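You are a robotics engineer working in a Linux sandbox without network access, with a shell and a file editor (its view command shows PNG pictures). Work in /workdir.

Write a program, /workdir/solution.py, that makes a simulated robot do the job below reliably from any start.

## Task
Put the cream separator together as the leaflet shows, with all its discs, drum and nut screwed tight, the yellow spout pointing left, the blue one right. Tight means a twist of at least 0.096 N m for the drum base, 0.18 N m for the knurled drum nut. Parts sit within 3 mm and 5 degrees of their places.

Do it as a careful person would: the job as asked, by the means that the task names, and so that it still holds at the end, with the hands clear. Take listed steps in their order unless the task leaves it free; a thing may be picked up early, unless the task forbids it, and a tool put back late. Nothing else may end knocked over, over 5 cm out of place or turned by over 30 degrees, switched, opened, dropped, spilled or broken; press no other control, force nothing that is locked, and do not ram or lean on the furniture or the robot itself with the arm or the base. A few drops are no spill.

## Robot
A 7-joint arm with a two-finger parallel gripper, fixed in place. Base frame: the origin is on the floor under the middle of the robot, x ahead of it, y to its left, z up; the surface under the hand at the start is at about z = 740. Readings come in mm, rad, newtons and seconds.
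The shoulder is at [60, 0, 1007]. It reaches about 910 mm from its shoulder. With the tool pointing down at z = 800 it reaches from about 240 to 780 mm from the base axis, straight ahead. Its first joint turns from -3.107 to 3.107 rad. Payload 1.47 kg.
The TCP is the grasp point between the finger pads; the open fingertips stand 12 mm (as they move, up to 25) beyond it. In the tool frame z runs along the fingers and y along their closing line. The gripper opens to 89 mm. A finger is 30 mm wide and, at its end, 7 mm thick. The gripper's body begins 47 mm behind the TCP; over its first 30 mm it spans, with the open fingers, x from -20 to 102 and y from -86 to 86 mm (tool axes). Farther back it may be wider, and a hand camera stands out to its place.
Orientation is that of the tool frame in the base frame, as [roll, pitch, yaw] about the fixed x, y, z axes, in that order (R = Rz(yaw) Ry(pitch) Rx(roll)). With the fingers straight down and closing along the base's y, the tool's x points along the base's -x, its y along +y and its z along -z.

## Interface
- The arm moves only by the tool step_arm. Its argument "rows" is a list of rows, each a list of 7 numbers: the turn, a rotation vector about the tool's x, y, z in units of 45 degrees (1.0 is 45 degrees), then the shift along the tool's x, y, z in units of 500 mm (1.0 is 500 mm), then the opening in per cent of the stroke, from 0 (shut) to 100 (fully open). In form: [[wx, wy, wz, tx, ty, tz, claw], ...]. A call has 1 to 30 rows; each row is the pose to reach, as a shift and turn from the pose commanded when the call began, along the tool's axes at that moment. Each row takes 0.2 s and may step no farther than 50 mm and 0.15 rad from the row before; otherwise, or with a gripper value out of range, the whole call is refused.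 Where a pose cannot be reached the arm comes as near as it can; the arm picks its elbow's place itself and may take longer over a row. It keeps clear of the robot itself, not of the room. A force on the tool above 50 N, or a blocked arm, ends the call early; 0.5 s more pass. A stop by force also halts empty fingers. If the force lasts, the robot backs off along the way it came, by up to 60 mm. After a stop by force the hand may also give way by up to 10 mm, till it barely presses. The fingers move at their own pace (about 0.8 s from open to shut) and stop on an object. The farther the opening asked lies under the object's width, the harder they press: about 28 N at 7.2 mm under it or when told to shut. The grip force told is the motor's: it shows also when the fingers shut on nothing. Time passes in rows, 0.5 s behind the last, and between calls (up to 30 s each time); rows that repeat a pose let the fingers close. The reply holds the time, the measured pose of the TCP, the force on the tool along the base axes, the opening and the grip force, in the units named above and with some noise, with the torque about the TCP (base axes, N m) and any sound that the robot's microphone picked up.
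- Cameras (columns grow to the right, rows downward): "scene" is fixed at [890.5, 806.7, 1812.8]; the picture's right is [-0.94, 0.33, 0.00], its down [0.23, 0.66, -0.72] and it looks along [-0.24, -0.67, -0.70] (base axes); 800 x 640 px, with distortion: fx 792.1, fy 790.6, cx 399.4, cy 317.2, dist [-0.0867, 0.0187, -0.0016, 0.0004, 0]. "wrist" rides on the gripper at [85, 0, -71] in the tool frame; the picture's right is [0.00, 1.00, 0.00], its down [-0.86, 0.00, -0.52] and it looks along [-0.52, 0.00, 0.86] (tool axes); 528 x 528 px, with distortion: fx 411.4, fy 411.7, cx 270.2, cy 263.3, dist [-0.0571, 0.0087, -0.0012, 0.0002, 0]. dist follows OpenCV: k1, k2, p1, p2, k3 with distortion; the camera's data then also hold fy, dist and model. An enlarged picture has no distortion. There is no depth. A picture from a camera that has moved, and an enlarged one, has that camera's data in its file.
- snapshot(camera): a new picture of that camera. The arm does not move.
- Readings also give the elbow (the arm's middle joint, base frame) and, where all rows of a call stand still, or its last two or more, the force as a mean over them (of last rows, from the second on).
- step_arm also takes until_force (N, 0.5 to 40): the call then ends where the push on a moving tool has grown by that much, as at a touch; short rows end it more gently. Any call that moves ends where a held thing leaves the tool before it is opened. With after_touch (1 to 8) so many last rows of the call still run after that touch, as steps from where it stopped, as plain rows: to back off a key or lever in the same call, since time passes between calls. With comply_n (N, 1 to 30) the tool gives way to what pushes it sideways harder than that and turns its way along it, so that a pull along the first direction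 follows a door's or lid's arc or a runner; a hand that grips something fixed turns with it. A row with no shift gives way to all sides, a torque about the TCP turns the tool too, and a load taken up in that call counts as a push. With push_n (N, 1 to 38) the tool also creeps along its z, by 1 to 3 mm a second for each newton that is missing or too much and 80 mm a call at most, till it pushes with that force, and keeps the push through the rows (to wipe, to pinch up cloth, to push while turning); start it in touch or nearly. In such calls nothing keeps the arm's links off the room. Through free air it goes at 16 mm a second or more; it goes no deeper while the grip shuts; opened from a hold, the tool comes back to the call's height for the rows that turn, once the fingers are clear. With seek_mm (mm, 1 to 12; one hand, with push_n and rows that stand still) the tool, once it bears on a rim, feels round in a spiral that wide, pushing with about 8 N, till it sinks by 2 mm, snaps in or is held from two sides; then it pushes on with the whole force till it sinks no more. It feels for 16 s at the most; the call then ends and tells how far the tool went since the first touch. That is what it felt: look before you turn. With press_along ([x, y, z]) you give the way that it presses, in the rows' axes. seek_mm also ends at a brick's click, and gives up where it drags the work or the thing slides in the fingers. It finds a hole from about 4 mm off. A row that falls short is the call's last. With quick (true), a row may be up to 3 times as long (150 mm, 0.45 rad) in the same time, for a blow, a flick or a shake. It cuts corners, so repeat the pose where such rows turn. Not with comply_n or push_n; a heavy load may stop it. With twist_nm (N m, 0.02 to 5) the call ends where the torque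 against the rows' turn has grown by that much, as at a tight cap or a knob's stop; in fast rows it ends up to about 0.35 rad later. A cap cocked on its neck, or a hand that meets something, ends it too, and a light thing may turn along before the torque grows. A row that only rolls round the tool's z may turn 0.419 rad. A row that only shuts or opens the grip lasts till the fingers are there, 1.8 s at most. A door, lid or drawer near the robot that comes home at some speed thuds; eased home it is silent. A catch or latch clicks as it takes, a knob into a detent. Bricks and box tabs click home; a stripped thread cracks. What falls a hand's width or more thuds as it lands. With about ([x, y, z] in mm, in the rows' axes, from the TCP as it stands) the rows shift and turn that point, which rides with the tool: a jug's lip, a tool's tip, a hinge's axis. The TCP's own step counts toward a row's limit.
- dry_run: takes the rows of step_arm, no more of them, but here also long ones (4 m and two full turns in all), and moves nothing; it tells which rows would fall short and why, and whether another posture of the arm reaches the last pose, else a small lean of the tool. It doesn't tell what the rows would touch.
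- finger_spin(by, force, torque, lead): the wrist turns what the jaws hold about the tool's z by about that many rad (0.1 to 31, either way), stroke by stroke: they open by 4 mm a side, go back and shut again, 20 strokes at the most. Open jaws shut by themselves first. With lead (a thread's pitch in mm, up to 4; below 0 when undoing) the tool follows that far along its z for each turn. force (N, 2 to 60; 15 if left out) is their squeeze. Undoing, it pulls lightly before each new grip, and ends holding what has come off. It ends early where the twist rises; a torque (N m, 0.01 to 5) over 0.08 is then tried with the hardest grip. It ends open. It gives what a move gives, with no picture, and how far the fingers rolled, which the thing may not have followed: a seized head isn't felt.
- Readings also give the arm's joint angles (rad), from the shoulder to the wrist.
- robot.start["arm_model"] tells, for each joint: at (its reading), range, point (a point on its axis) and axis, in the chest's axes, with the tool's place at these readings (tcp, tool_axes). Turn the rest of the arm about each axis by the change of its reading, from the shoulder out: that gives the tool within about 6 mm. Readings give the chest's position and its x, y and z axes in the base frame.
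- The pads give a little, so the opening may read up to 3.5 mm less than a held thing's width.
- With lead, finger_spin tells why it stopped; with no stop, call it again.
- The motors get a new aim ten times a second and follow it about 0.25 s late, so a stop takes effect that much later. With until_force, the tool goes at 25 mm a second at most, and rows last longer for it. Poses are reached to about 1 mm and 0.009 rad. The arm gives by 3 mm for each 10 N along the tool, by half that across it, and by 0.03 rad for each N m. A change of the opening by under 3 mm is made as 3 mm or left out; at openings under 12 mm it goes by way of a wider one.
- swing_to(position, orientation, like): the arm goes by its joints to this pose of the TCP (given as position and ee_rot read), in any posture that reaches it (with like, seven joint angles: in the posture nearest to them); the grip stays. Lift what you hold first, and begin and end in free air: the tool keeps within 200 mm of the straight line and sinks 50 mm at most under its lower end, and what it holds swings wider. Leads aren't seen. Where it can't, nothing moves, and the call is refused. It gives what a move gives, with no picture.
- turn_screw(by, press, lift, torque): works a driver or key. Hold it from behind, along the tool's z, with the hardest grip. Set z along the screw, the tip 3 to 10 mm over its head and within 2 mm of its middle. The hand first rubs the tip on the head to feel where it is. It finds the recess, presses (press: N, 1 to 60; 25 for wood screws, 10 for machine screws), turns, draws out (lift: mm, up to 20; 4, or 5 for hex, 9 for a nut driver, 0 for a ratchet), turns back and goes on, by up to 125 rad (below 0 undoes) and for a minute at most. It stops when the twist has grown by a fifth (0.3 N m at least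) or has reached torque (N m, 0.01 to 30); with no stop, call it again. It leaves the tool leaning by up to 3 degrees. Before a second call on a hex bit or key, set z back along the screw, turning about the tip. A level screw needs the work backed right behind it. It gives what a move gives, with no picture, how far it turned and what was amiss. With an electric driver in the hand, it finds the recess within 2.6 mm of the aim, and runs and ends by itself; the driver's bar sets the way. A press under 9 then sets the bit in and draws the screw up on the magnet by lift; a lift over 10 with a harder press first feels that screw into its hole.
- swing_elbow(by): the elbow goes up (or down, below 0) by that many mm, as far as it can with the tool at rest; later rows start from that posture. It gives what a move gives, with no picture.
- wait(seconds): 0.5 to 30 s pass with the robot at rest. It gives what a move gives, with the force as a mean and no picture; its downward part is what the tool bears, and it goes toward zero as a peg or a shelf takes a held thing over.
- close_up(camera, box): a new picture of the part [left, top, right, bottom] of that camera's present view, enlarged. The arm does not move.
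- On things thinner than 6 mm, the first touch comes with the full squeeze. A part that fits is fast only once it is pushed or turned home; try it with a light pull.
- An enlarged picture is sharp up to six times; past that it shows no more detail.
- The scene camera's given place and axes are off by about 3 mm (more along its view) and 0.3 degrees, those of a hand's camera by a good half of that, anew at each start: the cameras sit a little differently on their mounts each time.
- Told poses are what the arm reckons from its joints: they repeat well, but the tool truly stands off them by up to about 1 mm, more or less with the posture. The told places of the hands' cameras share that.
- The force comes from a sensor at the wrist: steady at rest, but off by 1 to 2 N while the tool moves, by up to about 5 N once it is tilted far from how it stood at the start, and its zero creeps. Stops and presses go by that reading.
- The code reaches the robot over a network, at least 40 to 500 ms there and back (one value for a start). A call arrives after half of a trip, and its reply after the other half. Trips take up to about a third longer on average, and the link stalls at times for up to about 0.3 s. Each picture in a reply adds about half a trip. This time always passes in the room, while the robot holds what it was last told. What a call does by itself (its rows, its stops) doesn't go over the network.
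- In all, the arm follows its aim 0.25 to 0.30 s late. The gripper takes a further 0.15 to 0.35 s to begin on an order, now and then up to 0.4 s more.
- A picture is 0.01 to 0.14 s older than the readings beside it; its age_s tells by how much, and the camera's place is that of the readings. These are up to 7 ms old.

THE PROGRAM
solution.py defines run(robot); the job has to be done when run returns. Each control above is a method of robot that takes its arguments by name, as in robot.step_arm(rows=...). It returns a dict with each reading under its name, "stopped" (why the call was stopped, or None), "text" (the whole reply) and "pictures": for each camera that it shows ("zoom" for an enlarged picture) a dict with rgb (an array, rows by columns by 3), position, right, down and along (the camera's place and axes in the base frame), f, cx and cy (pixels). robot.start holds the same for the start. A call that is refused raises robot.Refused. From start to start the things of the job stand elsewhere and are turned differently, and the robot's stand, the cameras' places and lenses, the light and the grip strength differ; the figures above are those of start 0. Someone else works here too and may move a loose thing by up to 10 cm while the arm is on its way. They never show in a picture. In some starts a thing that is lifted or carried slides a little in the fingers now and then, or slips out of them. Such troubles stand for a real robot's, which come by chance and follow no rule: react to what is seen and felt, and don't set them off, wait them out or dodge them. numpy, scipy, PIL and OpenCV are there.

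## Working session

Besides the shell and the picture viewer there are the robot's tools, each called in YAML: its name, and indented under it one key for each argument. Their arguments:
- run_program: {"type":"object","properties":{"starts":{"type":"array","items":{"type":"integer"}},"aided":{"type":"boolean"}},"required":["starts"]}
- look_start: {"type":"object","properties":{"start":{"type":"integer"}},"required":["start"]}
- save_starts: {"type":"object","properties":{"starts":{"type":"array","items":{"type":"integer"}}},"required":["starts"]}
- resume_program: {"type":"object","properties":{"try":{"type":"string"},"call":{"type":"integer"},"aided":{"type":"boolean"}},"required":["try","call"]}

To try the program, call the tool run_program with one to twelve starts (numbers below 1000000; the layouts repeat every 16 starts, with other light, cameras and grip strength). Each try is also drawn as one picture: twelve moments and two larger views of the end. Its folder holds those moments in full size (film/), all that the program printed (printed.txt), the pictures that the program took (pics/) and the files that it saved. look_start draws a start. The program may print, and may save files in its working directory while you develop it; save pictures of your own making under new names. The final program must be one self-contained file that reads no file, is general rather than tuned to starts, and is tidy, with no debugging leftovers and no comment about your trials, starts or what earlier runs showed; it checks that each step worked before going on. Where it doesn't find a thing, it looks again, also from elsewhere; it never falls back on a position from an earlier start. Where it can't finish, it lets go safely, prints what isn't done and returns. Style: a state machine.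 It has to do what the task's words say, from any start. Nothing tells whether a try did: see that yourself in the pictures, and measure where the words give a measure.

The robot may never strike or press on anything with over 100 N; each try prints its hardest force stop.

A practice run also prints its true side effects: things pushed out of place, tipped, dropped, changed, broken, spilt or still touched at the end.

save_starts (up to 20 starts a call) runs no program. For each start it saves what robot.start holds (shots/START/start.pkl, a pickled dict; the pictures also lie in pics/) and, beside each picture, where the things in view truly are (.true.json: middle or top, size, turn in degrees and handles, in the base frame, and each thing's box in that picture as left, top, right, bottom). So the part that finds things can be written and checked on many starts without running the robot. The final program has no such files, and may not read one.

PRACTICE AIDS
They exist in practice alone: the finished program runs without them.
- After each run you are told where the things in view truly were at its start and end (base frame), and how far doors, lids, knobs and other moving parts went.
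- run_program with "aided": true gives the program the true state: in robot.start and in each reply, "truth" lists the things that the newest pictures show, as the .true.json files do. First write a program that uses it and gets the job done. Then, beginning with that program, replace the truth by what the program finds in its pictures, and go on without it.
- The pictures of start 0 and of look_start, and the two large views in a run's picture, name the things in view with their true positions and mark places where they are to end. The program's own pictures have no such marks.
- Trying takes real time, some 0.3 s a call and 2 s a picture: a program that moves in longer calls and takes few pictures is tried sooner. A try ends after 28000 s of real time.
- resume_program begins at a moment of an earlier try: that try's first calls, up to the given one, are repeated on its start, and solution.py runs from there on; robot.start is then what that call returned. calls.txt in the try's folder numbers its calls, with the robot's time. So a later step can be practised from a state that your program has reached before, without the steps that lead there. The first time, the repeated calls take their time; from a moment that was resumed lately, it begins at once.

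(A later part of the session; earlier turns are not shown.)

```bash
cd /workdir && sed -n 480,808p src/d_job.py
```

```text
        seated = locate(view, shape, start, grid(1.5, 0.5),
                        spread(0.6, 0.4, 0.006, 0.05 * shape.keyed), self.stack)
        heights = [1.0] if step.play else np.arange(3, self.stack_top - seat[2, 3] + 4, 1.0)
        amiss = locate(view, shape, start, grid(7, 1.0, heights),
                       spread(3, 3, 0.15, 0.1 * shape.keyed), self.stack)
        best = seated
        if amiss.support > seated.support + 0.12 and differ(amiss.place, seated.place, 2.5, 0.07):
            best = amiss
        if best.support < 0.6 or view.colour_match(*best.thing, self.stack) < 0.45:
            return 0, None
        if (best is seated and not differ(seated.place, seat, math.inf, 0.05)
                and apart(seated.place, self.seat() if shape.wide else seat) < (step.play or 2.4)):
            return 1, None
        return 0, shifted(best.place, -shift)

    # ------------------------------------------------------------ the states

    def survey(self):
        """Looks over the table and finds the housing."""
        self.unwind(azimuth(self.arm.tool[:3, 3]))
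        for radius, ways in SURVEYS:
            self.overview = self.look_round(radius, ways)
            for _, place in detect(self.overview, {HOUSING: 1}, TABLE, []):
                way = azimuth(place[:3, 3])
                yaw = way + wrap(4 * (heading(place[:3, 0]) - way)) / 4
                self.stack = [(HOUSING, pose(rot(yaw * UP), place[:3, 3]))]
                return self.calibrate
        print("The housing is not to be found.")
        return self.give_up

    def calibrate(self):
        """Measures the housing and the camera's error on its mount."""
        arm, way = self.arm, azimuth(self.housing[:3, 3])
        arm.correction = pose()
        self.straighten()
        rim, fits = apply(self.housing, HOUSING.top * UP), []
        for swivel, tilt, aside in CALIBRATION:
            turn = downward(way + swivel, tilt)
            tool = self.viewpoint(turn, rim + aside * turn[:, 1] - 35 * turn[:, 0], 240)
            if self.room().strain(tool, self.carried()) < 4:
                self.travel(tool)
                fits.append(locate(arm.look(), HOUSING, self.housing,
                                   grid(9, 1.0, np.arange(-9, 10, 1.5)), spread(3, 2, 0.004, 0.05)))
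        fits = [fit for fit in fits if fit.good]
        if len(fits) < 4:
            self.stack = []
            raise Setback("the housing is not where it was seen")
        arm.opening = 0.0
        touch = pose(downward(way), rim - 64.5 * level(way) + finger_reach(0) * UP)
        self.travel(raised(touch, 12))
        arm.settle(raised(touch, 5))
        if not arm.lower(touch[2, 3] - 6, 3.0, stride=1.0):
            raise Setback("the fingers missed the housing's rim")
        height = arm.tool[2, 3] - finger_reach(0)
        arm.rise(40)
        arm.correction, housing = calibrate(fits, height)
        self.stack = [(HOUSING, housing)]
        for view in self.overview:
            view.camera = view.told @ arm.correction
        self.take_stock(self.overview)
        return self.count_parts

    def count_parts(self):
        """Looks from elsewhere while parts are unaccounted for, so as to run into none."""
        for radius, ways in SURVEYS[1:]:
            if len(self.loose) < len(self.steps):
                self.overview = self.look_round(radius, ways)
                self.take_stock(self.overview)
        return self.choose

    def choose(self):
        """Picks the next part of the leaflet."""
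        self.place = None
        if not self.steps:
            return self.finish
        options = [thing for thing in self.loose if thing[0] is self.step.shape]
        if not options:
            return self.search
        self.straighten()
        options.sort(key=lambda option: apart(option[1], self.housing))
        thing = options[self.setbacks % len(options)]
        self.loose = [other for other in self.loose if other is not thing]
        self.place = thing[1]
        return self.approach

    def search(self):
        """Looks for the present part where it was lost and all over the table.  Things
        that it may have fallen on are searched early and late in turn."""
        def missing():
            return all(shape is not self.step.shape for shape, _ in self.loose)

        self.straighten()
        near = []
        if self.place is not None:
            radius, way = bearing(self.place)[:2]
            near = self.look_round(np.clip(radius - 80, 320, 600), [way - 0.1, way + 0.1], 470)
            self.take_stock(near)
        for count, (radius, ways) in enumerate(SURVEYS):
            if missing() and near and count == self.setbacks % 2:
                self.loose += find_fallen(near, self.step.shape, self.housing[2, 3], self.others)
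            if missing():
                self.overview = self.look_round(radius, ways)
                self.take_stock(self.overview)
        if missing():
            self.place = self.seat()
            raise Setback("it is not on the table")
        return self.choose

    def approach(self):
        """Plans a hold and looks at the part from above it."""
        self.arm.opening = self.step.grip.opening
        self.hold, planned = self.plan(), self.place
        self.travel(self.hover(planned @ self.hold), (self.step.shape, planned))
        self.sight(14)
        if differ(self.place, planned, 7, 0.1):
            self.hold = self.plan()
        return self.take

    def take(self):
        """Sets the fingers about the part, grips it and lifts it a little."""
        arm, grip = self.arm, self.step.grip
        self.travel(self.over(self.place @ self.hold), (self.step.shape, self.place))
        self.sight(4)
        tool = self.place @ self.hold
        arm.settle(self.over(tool))
        arm.lower(tool[2, 3], 3.5, stride=4.0)
        if arm.tool[2, 3] > tool[2, 3] + 3.5:
            self.failed_grips.append(tool[:3, :3])
            raise Setback("the fingers met something on the way down")
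        aimed = self.place
        self.sight(3)
        if apart(self.place, aimed) > (2.5 if lean(aimed) < 1 else 5):
            raise Setback("it has shifted")
        arm.grip(grip.width if grip.inside else 0.0)
        if abs(arm.gap - grip.width) > 3.5:
            self.failed_grips.append(tool[:3, :3])
            raise Setback("the fingers did not get hold of it")
        self.hold, self.held = inverse(aimed) @ arm.tool, True
        self.origin, self.attempts = aimed, 0
        if not grip.inside:
            self.hold[:3, 3] -= self.hold[:3, 1] * (inverse(tool) @ arm.tool)[1, 3]
        arm.rise(30, 10.0)
        return self.weigh_up

    def weigh_up(self):
        """Sees how the part sits in the fingers, and so where it can go.  A hold that has
        failed twice is given up."""
        self.attempts += 1
        ready = self.sight_held(self.arm.look())
        return self.put_on if ready and self.attempts % 3 else self.set_down

    def set_down(self):
        """Leaves the part on the table, to take it afresh."""
        arm, shape = self.arm, self.step.shape
        place = self.destination(self.room(), arm.aim, self.hold, self.rests)
        if place is not None:
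            self.travel(raised(place @ self.hold, 35))
        elif apart(arm.tool @ inverse(self.hold), self.origin) < 25:
            self.failed_grips.append(arm.tool[:3, :3])
        else:
            raise Setback("there is no room to stand it")
        self.sight_held(arm.look())
        lowest = apply(arm.tool @ inverse(self.hold), shape.hull)[:, 2].min()
        if not arm.lower(arm.tool[2, 3] - lowest + TABLE - 10, 3.5, stride=3.0):
            raise Setback("it did not reach the table")
        foot = (arm.tool @ inverse(self.hold))[:3, 3]
        self.back_off()
        self.place = pose(None, [*foot[:2], self.housing[2, 3]])
        self.setbacks += 1
        return self.search

    def put_on(self):
        """Carries the part over the stack, lines it up and lowers it into place."""
        arm, step = self.arm, self.step
        seat = self.destination(self.room(), arm.aim, self.hold, self.seats)
        if seat is None:
            return self.set_down
        above = self.stack_top + 12 - seat[2, 3]
        self.travel(raised(seat @ self.hold, above))
        view = arm.look()
        if not self.sight_held(view):
            return self.set_down
        shift = self.stack_shift(view, view.tool @ inverse(self.hold))
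        self.place = shifted(seat, shift * [1, 1, 0])
        tool = self.place @ self.hold
        entered = tool[2, 3] + step.entered - step.seat
        arm.settle(raised(tool, above))
        if arm.tool[2, 3] > entered + 14 and arm.lower(entered + 9, step.push):
            raise Setback("something is in its way")
        for shift in FEELS:
            arm.settle(shifted(tool, shift + (entered + 8 - tool[2, 3]) * UP))
            arm.lower(max(tool[2, 3] - 3, entered - 12), step.push, stride=2.0)
            if arm.tool[2, 3] < entered:
                break
        else:
            raise Setback("it does not go in")
        if step.torque:
            self.place = raised(self.place, arm.tool[2, 3] - tool[2, 3])
            return self.screw
        if arm.tool[2, 3] > tool[2, 3] + 2 and not step.press:
            arm.lower(tool[2, 3] - 3, step.push + 3, stride=4.0, comply_n=2.0)
        if step.shape.wide:
            # Their play would add up if each were left centred on the one below.
            arm.settle(raised(seat @ self.hold, max(0, arm.tool[2, 3] - tool[2, 3])))
        self.back_off()
        return self.press if step.shape is RING else self.check

    def screw(self):
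        """Turns the part down its thread till it is tight."""
        arm, step, grip = self.arm, self.step, self.step.grip
        self.held = False
        arm.grip(grip.width + 10)
        spot = self.place[:3, 3] + (grip.height + grip.reach) * UP
        if norm(arm.tool[:3, 3] - spot) > 20:
            self.travel(pose(downward(azimuth(spot)), spot))
        for _ in range(6):
            arm.settle(pose(downward(heading(arm.tool[:3, 0])), spot))
            self.tight = arm.spin(by=31.0, force=20.0, torque=step.torque, lead=1.5)
            if self.tight:
                self.back_off()
                return self.check
            if arm.gap < grip.width:
                break
            spot[2] = arm.tool[2, 3]
        raise Setback("it does not screw tight")

    def check(self):
        """Looks whether the part sits in its place, and picks a remedy if it does not."""
        shape, amiss = self.step.shape, None
        self.arm.opening, self.place = STROKE, self.seat()
        self.straighten()
        for tool in self.check_poses():
            self.travel(tool, (shape, self.place))
            done, seen = self.sight_seated(self.arm.look())
            if done and self.step.torque and not self.tight:
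                return self.screw
            for _ in range(done):
                self.stack.append((shape, self.seat()))
                self.steps.pop(0)
            if done:
                self.failed_grips, self.setbacks, self.presses, self.tight = [], 0, 0, False
                return self.choose
            if seen is not None:
                amiss, confirmed = seen, amiss is not None
                if confirmed:
                    break
        print(f"{shape.name}: it does not sit in its place")
        self.setbacks += 1
        if self.step.press and self.presses < 2:
            return self.press
        if amiss is None or shape is DISC:
            self.presses = 0
            return self.search
        self.place = amiss
        return self.nudge if shape is RING else self.screw if self.step.torque else self.approach

    def press(self):
        """Presses a part that may hang askew from two sides in turn, so that it goes down."""
        arm, step, seat, room = self.arm, self.step, self.seat(), self.room()
        arm.opening, self.presses = step.press.opening, self.presses + 1
        self.straighten()
        above = self.stack_top + 8 - seat[2, 3] - step.press.height
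        tools = [seat @ hold for _, hold in step.press.standing_holds(step.shape)]
        tools.sort(key=lambda tool: room.strain(tool, HAND_POINTS))
        for tool in (tools[0], next(tool for tool in tools
                                    if abs(tool[:3, 1] @ tools[0][:3, 1]) < 0.3)):
            self.travel(raised(tool, above))
            shift = self.stack_shift(arm.look(), seat) * [1, 1, 0]
            arm.settle(shifted(tool, shift + above * UP))
            if not arm.lower(tool[2, 3] + 9, 4.0):
                arm.lower(tool[2, 3] - 3, step.push + 3, stride=1.5)
            proud = arm.tool[2, 3] - tool[2, 3]
            arm.rise(above)
        return self.press if proud > 2.2 and self.presses < 2 else self.check

    def nudge(self):
        """Pushes in the side of the ring that juts out, so that the other drops off the boss."""
        arm, seat, room = self.arm, self.seat(), self.room()
        arm.opening = 0.0
        out = level(heading(self.place[:3, 3] - seat[:3, 3]))
        stroke = apart(self.place, seat) + 8
        start = seat[:3, 3] + (RING.radius + stroke) * out + UP
        options = []
        for yaw, tilt in itertools.product(np.arange(-0.9, 1, 0.3), (SLANT, -SLANT)):
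            turn = downward(heading(-tilt * out) + yaw, tilt)
            corner = [-math.copysign(FINGER_HALF_WIDTH, tilt), 0, finger_reach(0)]
            tool = pose(turn, start - turn @ corner)
            options.append((room.strain(raised(tool, 4), tool_points(0)) + 2 * abs(yaw), tool))
        for tool in cheapest(options, 1):
            self.travel(raised(tool, 20))
            if not arm.lower(tool[2, 3], 3.0):
                arm.step([shifted(tool, -way * out) for way in np.linspace(1, stroke, 10)],
                         until_force=3.0)
                arm.move(tool)
            arm.rise(45)
        return self.check

    def recover(self):
        """Gets clear after a setback, and takes the step up again."""
        arm = self.arm
        if len(self.stack) < 1:
            return self.survey
        if self.backdrop is None:
            return self.calibrate
        if self.held:
            arm.rise(15)
            return self.weigh_up
        self.back_off()
        on_stack = self.place is not None and apart(self.place, self.housing) < 30
        return self.check if on_stack else self.search

    def give_up(self):
        """Lets go safely and tells what is left."""
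        print("Not done:", ", ".join(step.shape.name for step in self.steps))
        try:
            if self.held:
                self.set_down()
        except Setback:
            self.arm.lower(self.arm.tool[2, 3] - 145, 3.0)
        self.back_off()

    def finish(self):
        self.arm.opening = STROKE
        self.travel(self.lookout(400, azimuth(self.housing[:3, 3])))
        print("The separator is put together.")


def run(robot):
    Job(robot).run()
```

```bash
cd /workdir && cat src/c_arm.py; cat sv.py; ls runs/039_start99/pics | head -120 | tr '\n' ' '; sed -n 200,260p runs/039_start99/calls.txt | tr '\n' ';'
```

```text
# ---------------------------------------------------------------- the arm

SHOULDER = np.array([60.0, 0.0, 1007.0])
EASY_STRETCH, FULL_STRETCH = 638.0, 645.0
BALL = unit(box_points([((-1, -1, -1), (1, 1, 0))], 0.4))


class Setback(Exception):
    """A step did not work and has to be tried again."""


def tool_pose(readings):
    return pose(Rotation.from_euler("xyz", readings["ee_rot"]).as_matrix(), readings["position"])


def azimuth(point):
    return heading(point - SHOULDER)


def around(radius, way, height):
    """A point at a radius and azimuth from the first joint."""
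    return SHOULDER * [1, 1, 0] + radius * level(way) + height * UP


def bearing(tool):
    """A tool pose as radius, azimuth, height, swivel from that azimuth, and tilt vector."""
    way, yaw = azimuth(tool[:3, 3]), heading(tool[:3, 1]) + math.pi / 2
    return np.r_[norm(tool[:2, 3] - SHOULDER[:2]), way, tool[2, 3], wrap(yaw - way),
                 rotvec(downward(yaw).T @ tool[:3, :3])]


def from_bearing(values):
    return pose(downward(values[1] + values[3]) @ rot(values[4:]), around(*values[:3]))


def stretch(tool, lifts=0.0):
    """How far the wrist is from the shoulder, with the tool raised by some heights."""
    behind = tool[:3, 3] - 247 * tool[:3, 2] - SHOULDER + np.multiply.outer(lifts, UP)
    along = behind @ tool[:3, 2]
    across = np.linalg.norm(np.cross(behind, tool[:3, 2]), axis=-1)
    return np.hypot(along, across - 76)


def headroom(tool):
    """How far the tool can rise before the arm is stretched out.  The last of the
    arm's length is used only where the tool could not rise otherwise."""
    lifts = np.arange(-300, 600, 5.0)
    lengths = stretch(tool, lifts)
    most = np.clip(lengths.min() + 4, EASY_STRETCH, FULL_STRETCH)
    return lifts[lengths < most].max(initial=lifts[0])


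def paced(leg, stride):
    """Poses along a leg, a row apart, that start and stop gently."""
    steps = [inverse(one) @ other for one, other in zip(leg, leg[1:])]
    effort = np.cumsum([0] + [max(norm(step[:3, 3]) / stride, norm(rotvec(step[:3, :3])) / 0.13,
                                  1e-6) for step in steps])
    if effort[-1] < 0.15:
        return [leg[-1]]
    counts = np.arange(1, int(effort[-1]) + 4)
    speeds = np.minimum(3, np.minimum(counts, counts[::-1]))
    marks = np.interp(np.cumsum(speeds) / speeds.sum() * effort[-1], effort, range(len(leg)))
    indices = np.minimum(marks.astype(int), len(steps) - 1)
    return [between(leg[index], leg[index + 1], mark - index)
            for index, mark in zip(indices, marks)]


class Linkage:
    """The arm's joints: what they reach, and where the links then are."""

    def __init__(self, start):
        model = start["arm_model"]
        self.angles = np.array(model["at"])
        self.low, self.high = np.array(model["range"]).T
        self.points = np.array(model["point"]) + start["chest position"]
        self.axes = unit(np.array(model["axis"]))
        self.tool = tool_pose(start)

    def forward(self, joints):
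        """The tool's pose, and a point and the direction of each joint's axis."""
        frame, points, axes = pose(), [], []
        for point, axis, angle in zip(self.points, self.axes, joints - self.angles):
            points.append(apply(frame, point))
            axes.append(frame[:3, :3] @ axis)
            turn = rot(axis * angle)
            frame = frame @ pose(turn, point - turn @ point)
        return frame @ self.tool, np.array(points), np.array(axes)

    def solve(self, tool, joints=None):
        """Joint angles for a pose with the elbow up, and whether they reach it."""
        if joints is None:
            _, way, _, swivel = bearing(tool)[:4]
            joints = np.array([way, 0.2, 0, 1.6, 0, 1.3, -swivel])
        ease = np.array([1, 1, 0.2, 1, 1, 1, 1])
        for _ in range(25):
            reached, points, axes = self.forward(joints)
            error = np.r_[(tool[:3, 3] - reached[:3, 3]) / 300,
                          rotvec(tool[:3, :3] @ reached[:3, :3].T)]
            if norm(error) < 0.004:
                return joints, True
            rates = np.vstack([np.cross(axes, reached[:3, 3] - points).T / 300, axes.T]) * ease
            step = rates.T @ np.linalg.solve(rates @ rates.T + 1e-3 * np.eye(6), error) * ease
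            joints = np.clip(joints + step * min(1, 0.4 / np.abs(step).max()), self.low, self.high)
        return joints, False

    def links(self, joints):
        """Points on the underside of the wrist and forearm."""
        tool, points, _ = self.forward(joints)
        elbow, wrist = points[3], points[5]
        balls = [(apply(tool, [0, 0, -250]), 50), (wrist, 68),
                 *((middle, 55) for middle in np.linspace(wrist, elbow, 6)[1:4])]
        return np.vstack([middle + radius * BALL for middle, radius in balls])


class Arm:
    """Moves the tool through poses, works the fingers and takes pictures.

    tool: the measured pose, which scatters about the commanded one.
    goal: the pose last asked for, or where the tool was stopped.
    aim: the best guess at the commanded pose, from which the rows count.
    """

    def __init__(self, robot):
        self.robot = robot
        self.linkage = Linkage(robot.start)
        self.read(robot.start)
        self.opening = self.gap
        self.mount = inverse(self.tool) @ camera_pose(robot.start["pictures"]["wrist"])
        self.correction = pose()

    def read(self, reply, goal=None):
        """Takes in the readings; returns why the call was stopped, if it was."""
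        self.tool = tool_pose(reply)
        self.joints = np.array(reply["joint angles"])
        self.gap = reply["finger_gap"]
        if goal is None or reply["stopped"] or differ(goal, self.tool, 2.0, 0.02):
            self.goal, self.aim, self.readings = self.tool, self.tool, 1
        else:
            self.readings = min(self.readings + 1, 6)
            self.goal, self.aim = goal, between(goal, self.tool, 1 / self.readings)
        return reply["stopped"] or ""

    def look(self):
        reply = self.robot.wait(seconds=0.5)
        self.tool, self.gap = tool_pose(reply), reply["finger_gap"]
        picture = self.robot.snapshot(camera="wrist")["pictures"]["wrist"]
        return View(picture, self.tool, self.mount, self.correction, self.gap)

    def rows(self, poses):
        rows, turn = [], np.zeros(3)
        for target in poses:
            step = inverse(self.aim) @ target
            least = rotvec(step[:3, :3])
            turn = min((least, least - 2 * math.pi * unit(least)),
                       key=lambda option: norm(option - turn))
            rows.append([*turn / (math.pi / 4), *step[:3, 3] / 500,
                         min(100, 100 * self.opening / STROKE)])
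        return np.array(rows).tolist()

    def step(self, poses, **options):
        """One call through some poses; tells whether it ended at a touch."""
        reply = self.robot.step_arm(rows=self.rows(poses), **options)
        stopped = self.read(reply, None if "comply_n" in options else poses[-1])
        touched = "until_force" in options and "force" in stopped
        if stopped and not touched:
            raise Setback(stopped)
        return touched

    def reaches(self, legs):
        """Whether the arm can follow some legs from where it is."""
        poses = [target for leg in legs for target in leg[1:]]
        ends = np.cumsum([len(leg) - 1 for leg in legs]) - 1
        picks = np.union1d(np.linspace(0, ends[-1], 30 - len(ends)).astype(int), ends)
        try:
            reply = self.robot.dry_run(rows=self.rows([poses[pick] for pick in picks]))
        except self.robot.Refused:
            return False
        return not reply.get("would fall short")

    def follow(self, legs, stride=42.0):
        """Runs along legs, each a list of poses, and comes to rest."""
        poses = [target for leg in legs for target in paced(leg, stride)]
        poses += poses[-1:]
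        while poses:
            count = 1
            while count < min(30, len(poses)) and not differ(self.aim, poses[count], math.inf, 2.4):
                count += 1
            self.step(poses[:count])
            if differ(self.tool, poses[count - 1], 20.0, 0.1):
                raise Setback("the arm fell short of its aim")
            poses = poses[count:]
            if poses:
                poses[:1] = paced([self.aim, poses[0]], stride)

    def move(self, target, stride=42.0):
        self.follow([[self.aim, target]], stride)

    def settle(self, target):
        """Goes to a pose nearby, as closely as the arm can."""
        for _ in range(2):
            self.move(target, 20.0)
            if not differ(self.tool, target, 0.9, 0.009):
                return

    def rise(self, height, stride=20.0):
        """Goes straight up, as far as the arm reaches."""
        self.move(raised(self.goal, np.clip(headroom(self.goal), 0, height)), stride)

    def lower(self, height, force, stride=5.0, **options):
        """Lowers the tool to a height, unless it touches first; tells whether it did."""
        drop = self.goal[2, 3] - height
        count = int(np.clip(drop / stride + 1, 1, 30))
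        return self.step([raised(self.goal, -drop * (row + 1) / count) for row in range(count)],
                         until_force=force, **options)

    def grip(self, opening):
        self.opening = opening
        self.step([self.aim] * 3)

    def spin(self, **options):
        """Turns what is between the fingers; tells whether the twist was reached."""
        stopped = self.read(self.robot.finger_spin(**options))
        self.opening = self.gap
        return "torque asked" in stopped

    def swing(self, tool):
        """Goes to a pose in free air by the joints, elbow up; tells whether it could."""
        try:
            self.read(self.robot.swing_to(
                position=tool[:3, 3].tolist(), like=self.linkage.solve(tool)[0].tolist(),
                orientation=Rotation.from_matrix(tool[:3, :3]).as_euler("xyz").tolist()))
        except self.robot.Refused:
            return False
        return True

    @property
    def wound_up(self):
        """Whether the elbow has strayed far from its plain place."""
        swing, _, upper_arm, _, forearm, bend, _ = self.joints
        aside = wrap(swing - azimuth(apply(self.tool, [0, 0, -200])))
        return abs(aside) > 0.9 or abs(upper_arm) > 1.1 or abs(forearm) > 2.2 or bend < 0.1


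# ---------------------------------------------------------------- keeping clear

def tool_points(gap):
    """Points on the hand and its fingers, in the tool frame."""
    return np.vstack([HAND_POINTS, box_points(finger_boxes(gap), 6.0)])


def arch(heights):
    """The lowest line over some heights that sags nowhere."""
    heights = np.array(heights)
    for _ in range(len(heights) ** 2):
        heights[1:-1] = np.maximum(heights[1:-1], (heights[:-2] + heights[2:]) / 2)
    return heights


class Room:
    """What stands on the table, as maps of heights grown by several margins."""

    CELL, HALF = 2.5, 1100.0
    CROWDING = {26: 0.0, 16: 0.5, 9: 1.5, 4: 4.0, 1: 9.0}

    def __init__(self, linkage, things, backdrop=None):
        """backdrop: a pose beyond which, along its x, the leaflet and the wall may rise."""
        self.linkage = linkage
        ticks = np.arange(-self.HALF, self.HALF, self.CELL, dtype=np.float32)
        heights = np.zeros((len(ticks), len(ticks)), np.float32)
        if backdrop is not None:
            heights += np.maximum(0, 1.5 * np.add.outer(
                *((ticks - backdrop[k, 3]) * backdrop[k, 0] for k in (0, 1))))
        for shape, place in things:
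            points = apply(place, shape.cloud)
            np.maximum.at(heights, self.cells(points), points[:, 2] - TABLE)
        self.maps = {}
        for margin in self.CROWDING:
            size = 2 * round(margin / self.CELL) + 1
            grown = cv2.dilate(heights, cv2.getStructuringElement(cv2.MORPH_ELLIPSE, (size, size)))
            self.maps[margin] = np.where(grown > 0, TABLE + grown + 0.7 * margin, -np.inf)

    def cells(self, points):
        inside = np.clip(points[:, :2] + self.HALF, 0, 2 * self.HALF - self.CELL)
        return tuple((inside / self.CELL).round().astype(int).T)

    def lift(self, points, margin):
        """How far some points must rise to clear everything by a margin."""
        return float((self.maps[margin][self.cells(points)] - points[:, 2]).max())

    def strain(self, tool, carried):
        """How awkward a pose is for the arm and the points that the tool carries."""
        swivel, spare = abs(bearing(tool)[3]), FULL_STRETCH - stretch(tool)
        if headroom(tool) < 30 or spare < 4 or swivel > 2.75:
            return math.inf
        joints, reached = self.linkage.solve(tool)
        links = self.linkage.links(joints)
        lowest = min(links[:, 2].min(), apply(tool, HAND_POINTS)[:, 2].min())
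        if not reached or joints[5] < 0.3 or lowest < TABLE + 12:
            return math.inf
        points = np.vstack([apply(tool, carried), links])
        crowding = min((cost for margin, cost in self.CROWDING.items()
                        if self.lift(points, margin) <= 0), default=math.inf)
        elbow, twist, bend, roll = joints[3:]
        return (crowding + 0.2 * (abs(twist) + abs(roll) + swivel) + 6 * max(0, abs(roll) - 2.5)
                + 5 * max(0, 0.55 - bend) + 5 * max(0, elbow - 2.6) + 3 * max(0, 1.0 - elbow)
                + 0.2 * max(0, 16 - spare))

    def routes(self, start, goal, carried, may_tilt=True):
        """Ways to a goal, each as legs that go up, over everything and down."""
        first, last = bearing(start), bearing(goal)
        drawn_in = [np.r_[min(end[0], 540), end[1:]] for end in (first, last)]
        upright = [np.r_[end[:4], 0.2 * end[4:]] for end in drawn_in]
        for stops in ([], drawn_in, upright) if may_tilt else ([], drawn_in):
            track, gone = [first], [0.0]
            for one, other in zip([first, *stops], [*stops, last]):
                change = np.abs(other - one)
                length = max(math.hypot(change[0], change[1] * max(one[0], other[0])),
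                             200 * (change[3] + norm(change[4:])))
                count = int(length / 25) + 2
                track += list(np.linspace(one, other, count)[1:])
                gone += list(np.linspace(0, length, count)[1:] + gone[-1])
            floors = TABLE + np.minimum(145, 1.5 * (gone[-1] - np.array(gone)))
            poses = self.overhead([from_bearing(values) for values in track], floors, carried)
            if poses:
                yield [[start, poses[0]], poses, [poses[-1], goal]]

    def overhead(self, poses, floors, carried):
        """The poses raised till they clear things and floors, as far as the arm reaches.
        None if that is not far enough, or if the wrist would pass through its dead centre."""
        joints, wanted, needed = None, [], []
        for tool, floor in zip(poses, floors):
            joints = self.linkage.solve(tool, joints)[0]
            points = np.vstack([apply(tool, carried), self.linkage.links(joints)])
            lowest = points[:, 2].min()
            wanted.append(max(0, self.lift(points, 26), floor - lowest))
            needed.append(max(self.lift(points, 9), TABLE - lowest))
        heights = np.array([tool[2, 3] for tool in poses])
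        lifts = np.minimum(arch(heights + wanted) - heights, [headroom(tool) for tool in poses])
        if (lifts < needed).any():
            return None
        poses, joints, bends = [raised(tool, lift) for tool, lift in zip(poses, lifts)], None, []
        for tool in poses:
            joints = self.linkage.solve(tool, joints)[0]
            bends.append(joints[5])
        return poses if min(bends) >= min(0.35, bends[0] - 0.1, bends[-1] - 0.1) else None
# python3 sv.py cols scale crop run:n,n,n run:n ...
exec(open('/workdir/dv.py').read())
cols,scale,crop=int(sys.argv[1]),float(sys.argv[2]),int(sys.argv[3]); ims=[]
for a in sys.argv[4:]:
    r,ns=a.split(':'); L=load(r)
    for n in ns.split(','):
        n=min(L,key=lambda k:abs(k-int(n))); l=L[n]; v=view_of(l); t=part_of(l,v)
        im=draw(v,[t] if t[1] is not None and not os.environ.get('RAW') else [],things_of(l,'stack') if not l['held'] else (),scale)
        if crop and t[1] is not None:
            c=np.clip(v.project(apply(t[1],t[0].top/2*UP)),crop/2,528-crop/2)*scale; h=int(crop*scale/2); x,y=c.astype(int); im=im[y-h:y+h,x-h:x+h].copy()
        cv2.putText(im,'%s %s %s'%(r,n,l['state']),(4,14),0,.5,(0,255,255),1); ims.append(im)
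tile(ims,cols)
000_scene.json 000_scene.png 000_wrist.json 000_wrist.png 006_wrist.json 006_wrist.png 011_wrist.json 011_wrist.png 015_wrist.json 015_wrist.png 020_wrist.json 020_wrist.png 025_wrist.json 025_wrist.png 029_wrist.json 029_wrist.png 038_wrist.json 038_wrist.png 043_wrist.json 043_wrist.png 047_wrist.json 047_wrist.png 052_wrist.json 052_wrist.png 057_wrist.json 057_wrist.png 061_wrist.json 061_wrist.png 066_wrist.json 066_wrist.png 079_wrist.json 079_wrist.png 083_wrist.json 083_wrist.png 088_wrist.json 088_wrist.png 093_wrist.json 093_wrist.png 098_wrist.json 098_wrist.png 107_wrist.json 107_wrist.png 111_wrist.json 111_wrist.png 117_wrist.json 117_wrist.png 122_wrist.json 122_wrist.png 127_wrist.json 127_wrist.png 131_wrist.json 131_wrist.png 136_wrist.json 136_wrist.png 144_wrist.json 144_wrist.png 148_wrist.json 148_wrist.png 154_wrist.json 154_wrist.png 158_wrist.json 158_wrist.png 162_wrist.json 162_wrist.png 167_wrist.json 167_wrist.png 171_wrist.json 171_wrist.png 191_wrist.json 191_wrist.png 196_wrist.json 196_wrist.png 201_wrist.json 201_wrist.png 205_wrist.json 205_wrist.png 209_wrist.json 209_wrist.png 214_wrist.json 214_wrist.png 221_wrist.json 221_wrist.png 225_wrist.json 225_wrist.png 231_wrist.json 231_wrist.png 235_wrist.json 235_wrist.png 245_wrist.json 245_wrist.png 253_wrist.json 253_wrist.png 258_wrist.json 258_wrist.png 263_wrist.json 263_wrist.png 267_wrist.json 267_wrist.png 277_wrist.json 277_wrist.png 286_wrist.json 286_wrist.png 290_wrist.json 290_wrist.png 295_wrist.json 295_wrist.png 299_wrist.json 299_wrist.png 303_wrist.json 303_wrist.png 308_wrist.json 308_wrist.png 312_wrist.json 312_wrist.png 316_wrist.json 316_wrist.png 320_wrist.json 320_wrist.png 324_wrist.json 324_wrist.png 200 362.0 s snapshot;201 362.4 s dry_run;202 366.1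 s step_arm;203 367.2 s wait;204 367.3 s snapshot;205 368.3 s step_arm;206 372.5 s step_arm;207 374.9 s step_arm;208 377.1 s step_arm;209 377.3 s dry_run;210 383.9 s step_arm;211 384.7 s step_arm;212 385.7 s wait;213 385.8 s snapshot;214 386.9 s step_arm;215 391.0 s step_arm;216 393.4 s step_arm;217 395.6 s step_arm;218 395.8 s dry_run;219 399.4 s step_arm;220 400.4 s wait;221 400.5 s snapshot;222 400.8 s dry_run;223 404.6 s step_arm;224 405.7 s wait;225 405.7 s snapshot;226 406.0 s dry_run;227 410.6 s step_arm;228 413.0 s step_arm;229 414.0 s wait;230 414.1 s snapshot;231 414.4 s dry_run;232 418.4 s step_arm;233 419.4 s wait;234 419.5 s snapshot;235 420.6 s step_arm;236 424.7 s step_arm;237 427.1 s step_arm;238 429.3 s step_arm;239 429.5 s dry_run;240 436.1 s step_arm;241 436.8 s step_arm;242 437.9 s wait;243 438.0 s snapshot;244 439.0 s step_arm;245 443.2 s step_arm;246 445.6 s step_arm;247 447.7 s step_arm;248 448.0 s dry_run;249 451.6 s step_arm;250 452.6 s wait;251 452.7 s snapshot;252 453.0 s dry_run;253 456.7 s step_arm;254 457.8 s wait;255 457.9 s snapshot;256 458.2 s dry_run;257 462.8 s step_arm;258 465.1 s step_arm;259 466.2 s wait;260 466.2 s snapshot;
```

```bash
cd /workdir && cat > m99.py <<'E'
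import cv2,sys,numpy as np
d=sys.argv[1]; ims=[]
for n in sys.argv[3:]:
    im=cv2.imread(f'runs/{d}/pics/{int(n):03d}_wrist.png'); im=cv2.resize(im,(420,420)); cv2.putText(im,n,(4,18),0,.6,(0,255,255),2); ims.append(im)
c=int(sys.argv[2])
while len(ims)%c: ims.append(ims[0]*0)
cv2.imwrite('v/a.png',np.vstack([np.hstack(ims[i:i+c]) for i in range(0,len(ims),c)]))
E
rm -f v/a.png; python3 m99.py 039_start99 4 196 201 205 209 214 221 225 231; cat runs/039_start99/printed.txt | head -5
```

```text
rubber ring: stopped in row 15: the held thing left the tool; the commanded pose is now the measured one
rubber ring: it is not in the fingers
rubber ring: it does not sit in its place
rubber ring: it does not sit in its place
rubber ring: it does not sit in its place
```

View /workdir/v/a.png

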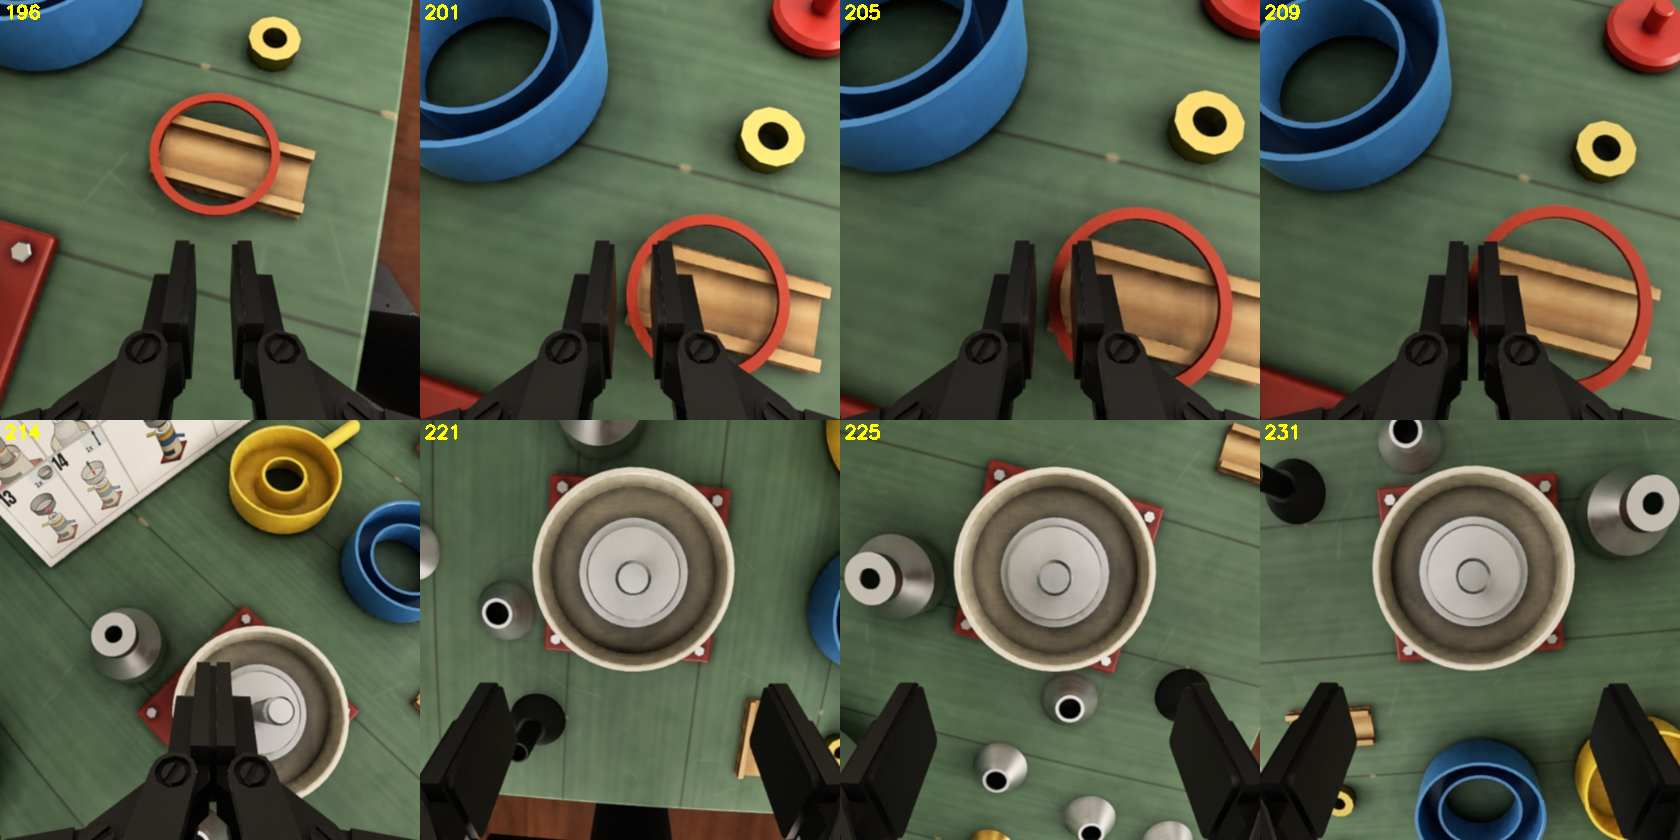

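```bash
cd /workdir; cat drops.py | head -40; cat dropper2.py | head -70; ls runs | tr '\n' ' '; ls runs/039_start100/film
```

```text
exec(open('/workdir/dv.py').read())
import re
TN={v.name:k for k,v in NAMES.items()}
def cases():
    out=[]
    for run in sorted(os.listdir('runs')):
        if not run.startswith('029'): continue
        L=load(run); ns=[n for n in L if L[n]['state']=='drop']
        lines=[l for l in open(f'runs/{run}/printed.txt') if l.startswith('DROP')]
        for line,a,b in zip(lines,ns[::2],ns[1::2]):
            l=L[b]; sh=STEPS[l['step']].shape
            prev=[x for m in L if m<a for x in (L[m]['truth'] or []) if x['name']==TN[sh.name]]
            T=[x for x in (l['truth'] or []) if x['name']==TN[sh.name] and all(norm(np.array(x['centre'])-p['centre'])>5 for p in prev)]
            out.append(dict(run=run,a=L[a],b=l,na=a,nb=b,shape=sh,truth=T,found='found' in line))
    L=load('028_start34'); n=min(x for x in L if x>150); m=[x for x in L if x>n and any(t['name']=='rubber ring' for t in L[x]['truth'])]
    out.append(dict(run='028_start34',a=L[n],b=L[m[0]],na=n,nb=m[0],shape=RING,truth=[t for t in L[m[0]]['truth'] if t['name']=='rubber ring'],found=False))
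    return out
if __name__=='__main__':
    C=[c for c in cases() if not c['found'] and (not c['truth'] or c['truth'][0]['tilt']<60)]
    ims=[]
    for c in C:
        v=view_of(c['a']); im=draw(v,[],scale=.6)
        if c['truth']: cv2.circle(im,tuple((v.project(np.array(c['truth'][0]['centre']))*.6).astype(int)),3,(255,0,255),-1)
        cv2.putText(im,'%s %d %s %s'%(c['run'][9:],c['na'],c['shape'].name,[t['tilt'] for t in c['truth']]),(4,14),0,.45,(0,255,255),1); ims.append(im)
    print(len(C)); tile(ims,6)

# ---- DEV: deliberate drops, to practise the recovery
_rng = None; _done = set(); _real = Job.put_on
def _put_on(self):
    global _rng
    if _rng is None: _rng = np.random.default_rng(int(abs(self.housing[:2, 3]).sum() * 100))
    arm, step = self.arm, self.step
    first = len(self.steps) not in _done; _done.add(len(self.steps))
    if not first or _rng.random() > (0.06 if step.shape is DISC else 0.6): return _real(self)
    seat = self.destination(self.room(), arm.aim, self.hold, self.seats)
    if seat is None: return self.set_down
    legs = next(self.room().routes(arm.aim, raised(seat @ self.hold, self.stack_top + 12 - seat[2, 3]), self.carried(self.hold), False))
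    poses = [t for leg in legs for t in paced(leg, 36.0)]
    k = int(min(_rng.integers(2, 10), len(poses) - 8))
    rows = arm.rows(poses[:k]); arm.opening = step.grip.opening; rows += arm.rows(poses[k:k + 4])
    arm.read(arm.robot.step_arm(rows=rows))
    raise Setback('DROP row %d of %d' % (k, len(poses)))
Job.put_on = _put_on
002_start0 003_start5 004_start5 005_start5 006_start5 007_start5 008_start5 009_start5 010_start5 011_start5 012_start5 013_start5 014_start5 015_start5 016_start5 017_start0 017_start1 017_start2 017_start3 017_start6 017_start9 018_start0 018_start1 018_start5 018_start9 019_start0 019_start1 019_start6 019_start9 020_start0 021_start0 021_start1 021_start3 021_start5 022_start0 022_start1 022_start3 022_start4 023_start0 023_start1 023_start3 023_start4 024_start10 024_start11 024_start2 024_start3 024_start6 024_start7 024_start8 024_start9 025_start16 025_start17 025_start20 025_start21 025_start24 025_start28 025_start29 025_start30 025_start31 027_start30 028_start32 028_start33 028_start34 028_start35 028_start36 028_start38 028_start39 028_start46 029_start1 029_start2 029_start3 029_start5 029_start6 029_start9 030_start40 030_start41 030_start42 030_start43 030_start44 030_start45 031_start47 031_start48 031_start49 031_start50 031_start51 031_start52 031_start53 031_start54 031_start55 031_start56 031_start57 031_start58 032_start59 032_start60 032_start61 032_start62 032_start63 032_start64 032_start65 032_start66 032_start67 032_start68 032_start69 032_start70 033_start1 033_start5 033_start67 033_start7 034_start1 034_start4 034_start67 034_start9 035_start71 035_start72 035_start73 035_start74 035_start75 035_start76 035_start77 035_start78 035_start79 035_start80 035_start81 035_start82 036_start72 037_start13 037_start2 037_start6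 037_start72 038_start83 038_start84 038_start85 038_start86 038_start87 038_start88 038_start89 038_start90 038_start91 038_start92 038_start93 038_start94 039_start100 039_start101 039_start102 039_start103 039_start104 039_start105 039_start106 039_start95 039_start96 039_start97 039_start98 039_start99 00_0s.png
01_40s.png
02_67s.png
03_110s.png
04_236s.png
05_327s.png
06_403s.png
07_552s.png
08_764s.png
09_1057s.png
10_1173s.png
11_1313s.png
```

```bash
cd /workdir && cat > ends.py <<'E'
import cv2,sys,glob,numpy as np
ims=[]
for d in sorted(glob.glob('runs/%s_start*'%sys.argv[1]),key=lambda s:int(s.split('start')[1])):
    im=cv2.imread(d+'/film.png')[600:1000,70:570].copy(); cv2.putText(im,d.split('start')[1],(4,22),0,.8,(0,255,255),2); ims.append(im)
while len(ims)%4: ims.append(ims[0]*0)
cv2.imwrite('v/a.png',np.vstack([np.hstack(ims[i:i+4]) for i in range(0,len(ims),4)]))
E
rm -f v/a.png; python3 ends.py 039
```

```text
(no output)
```

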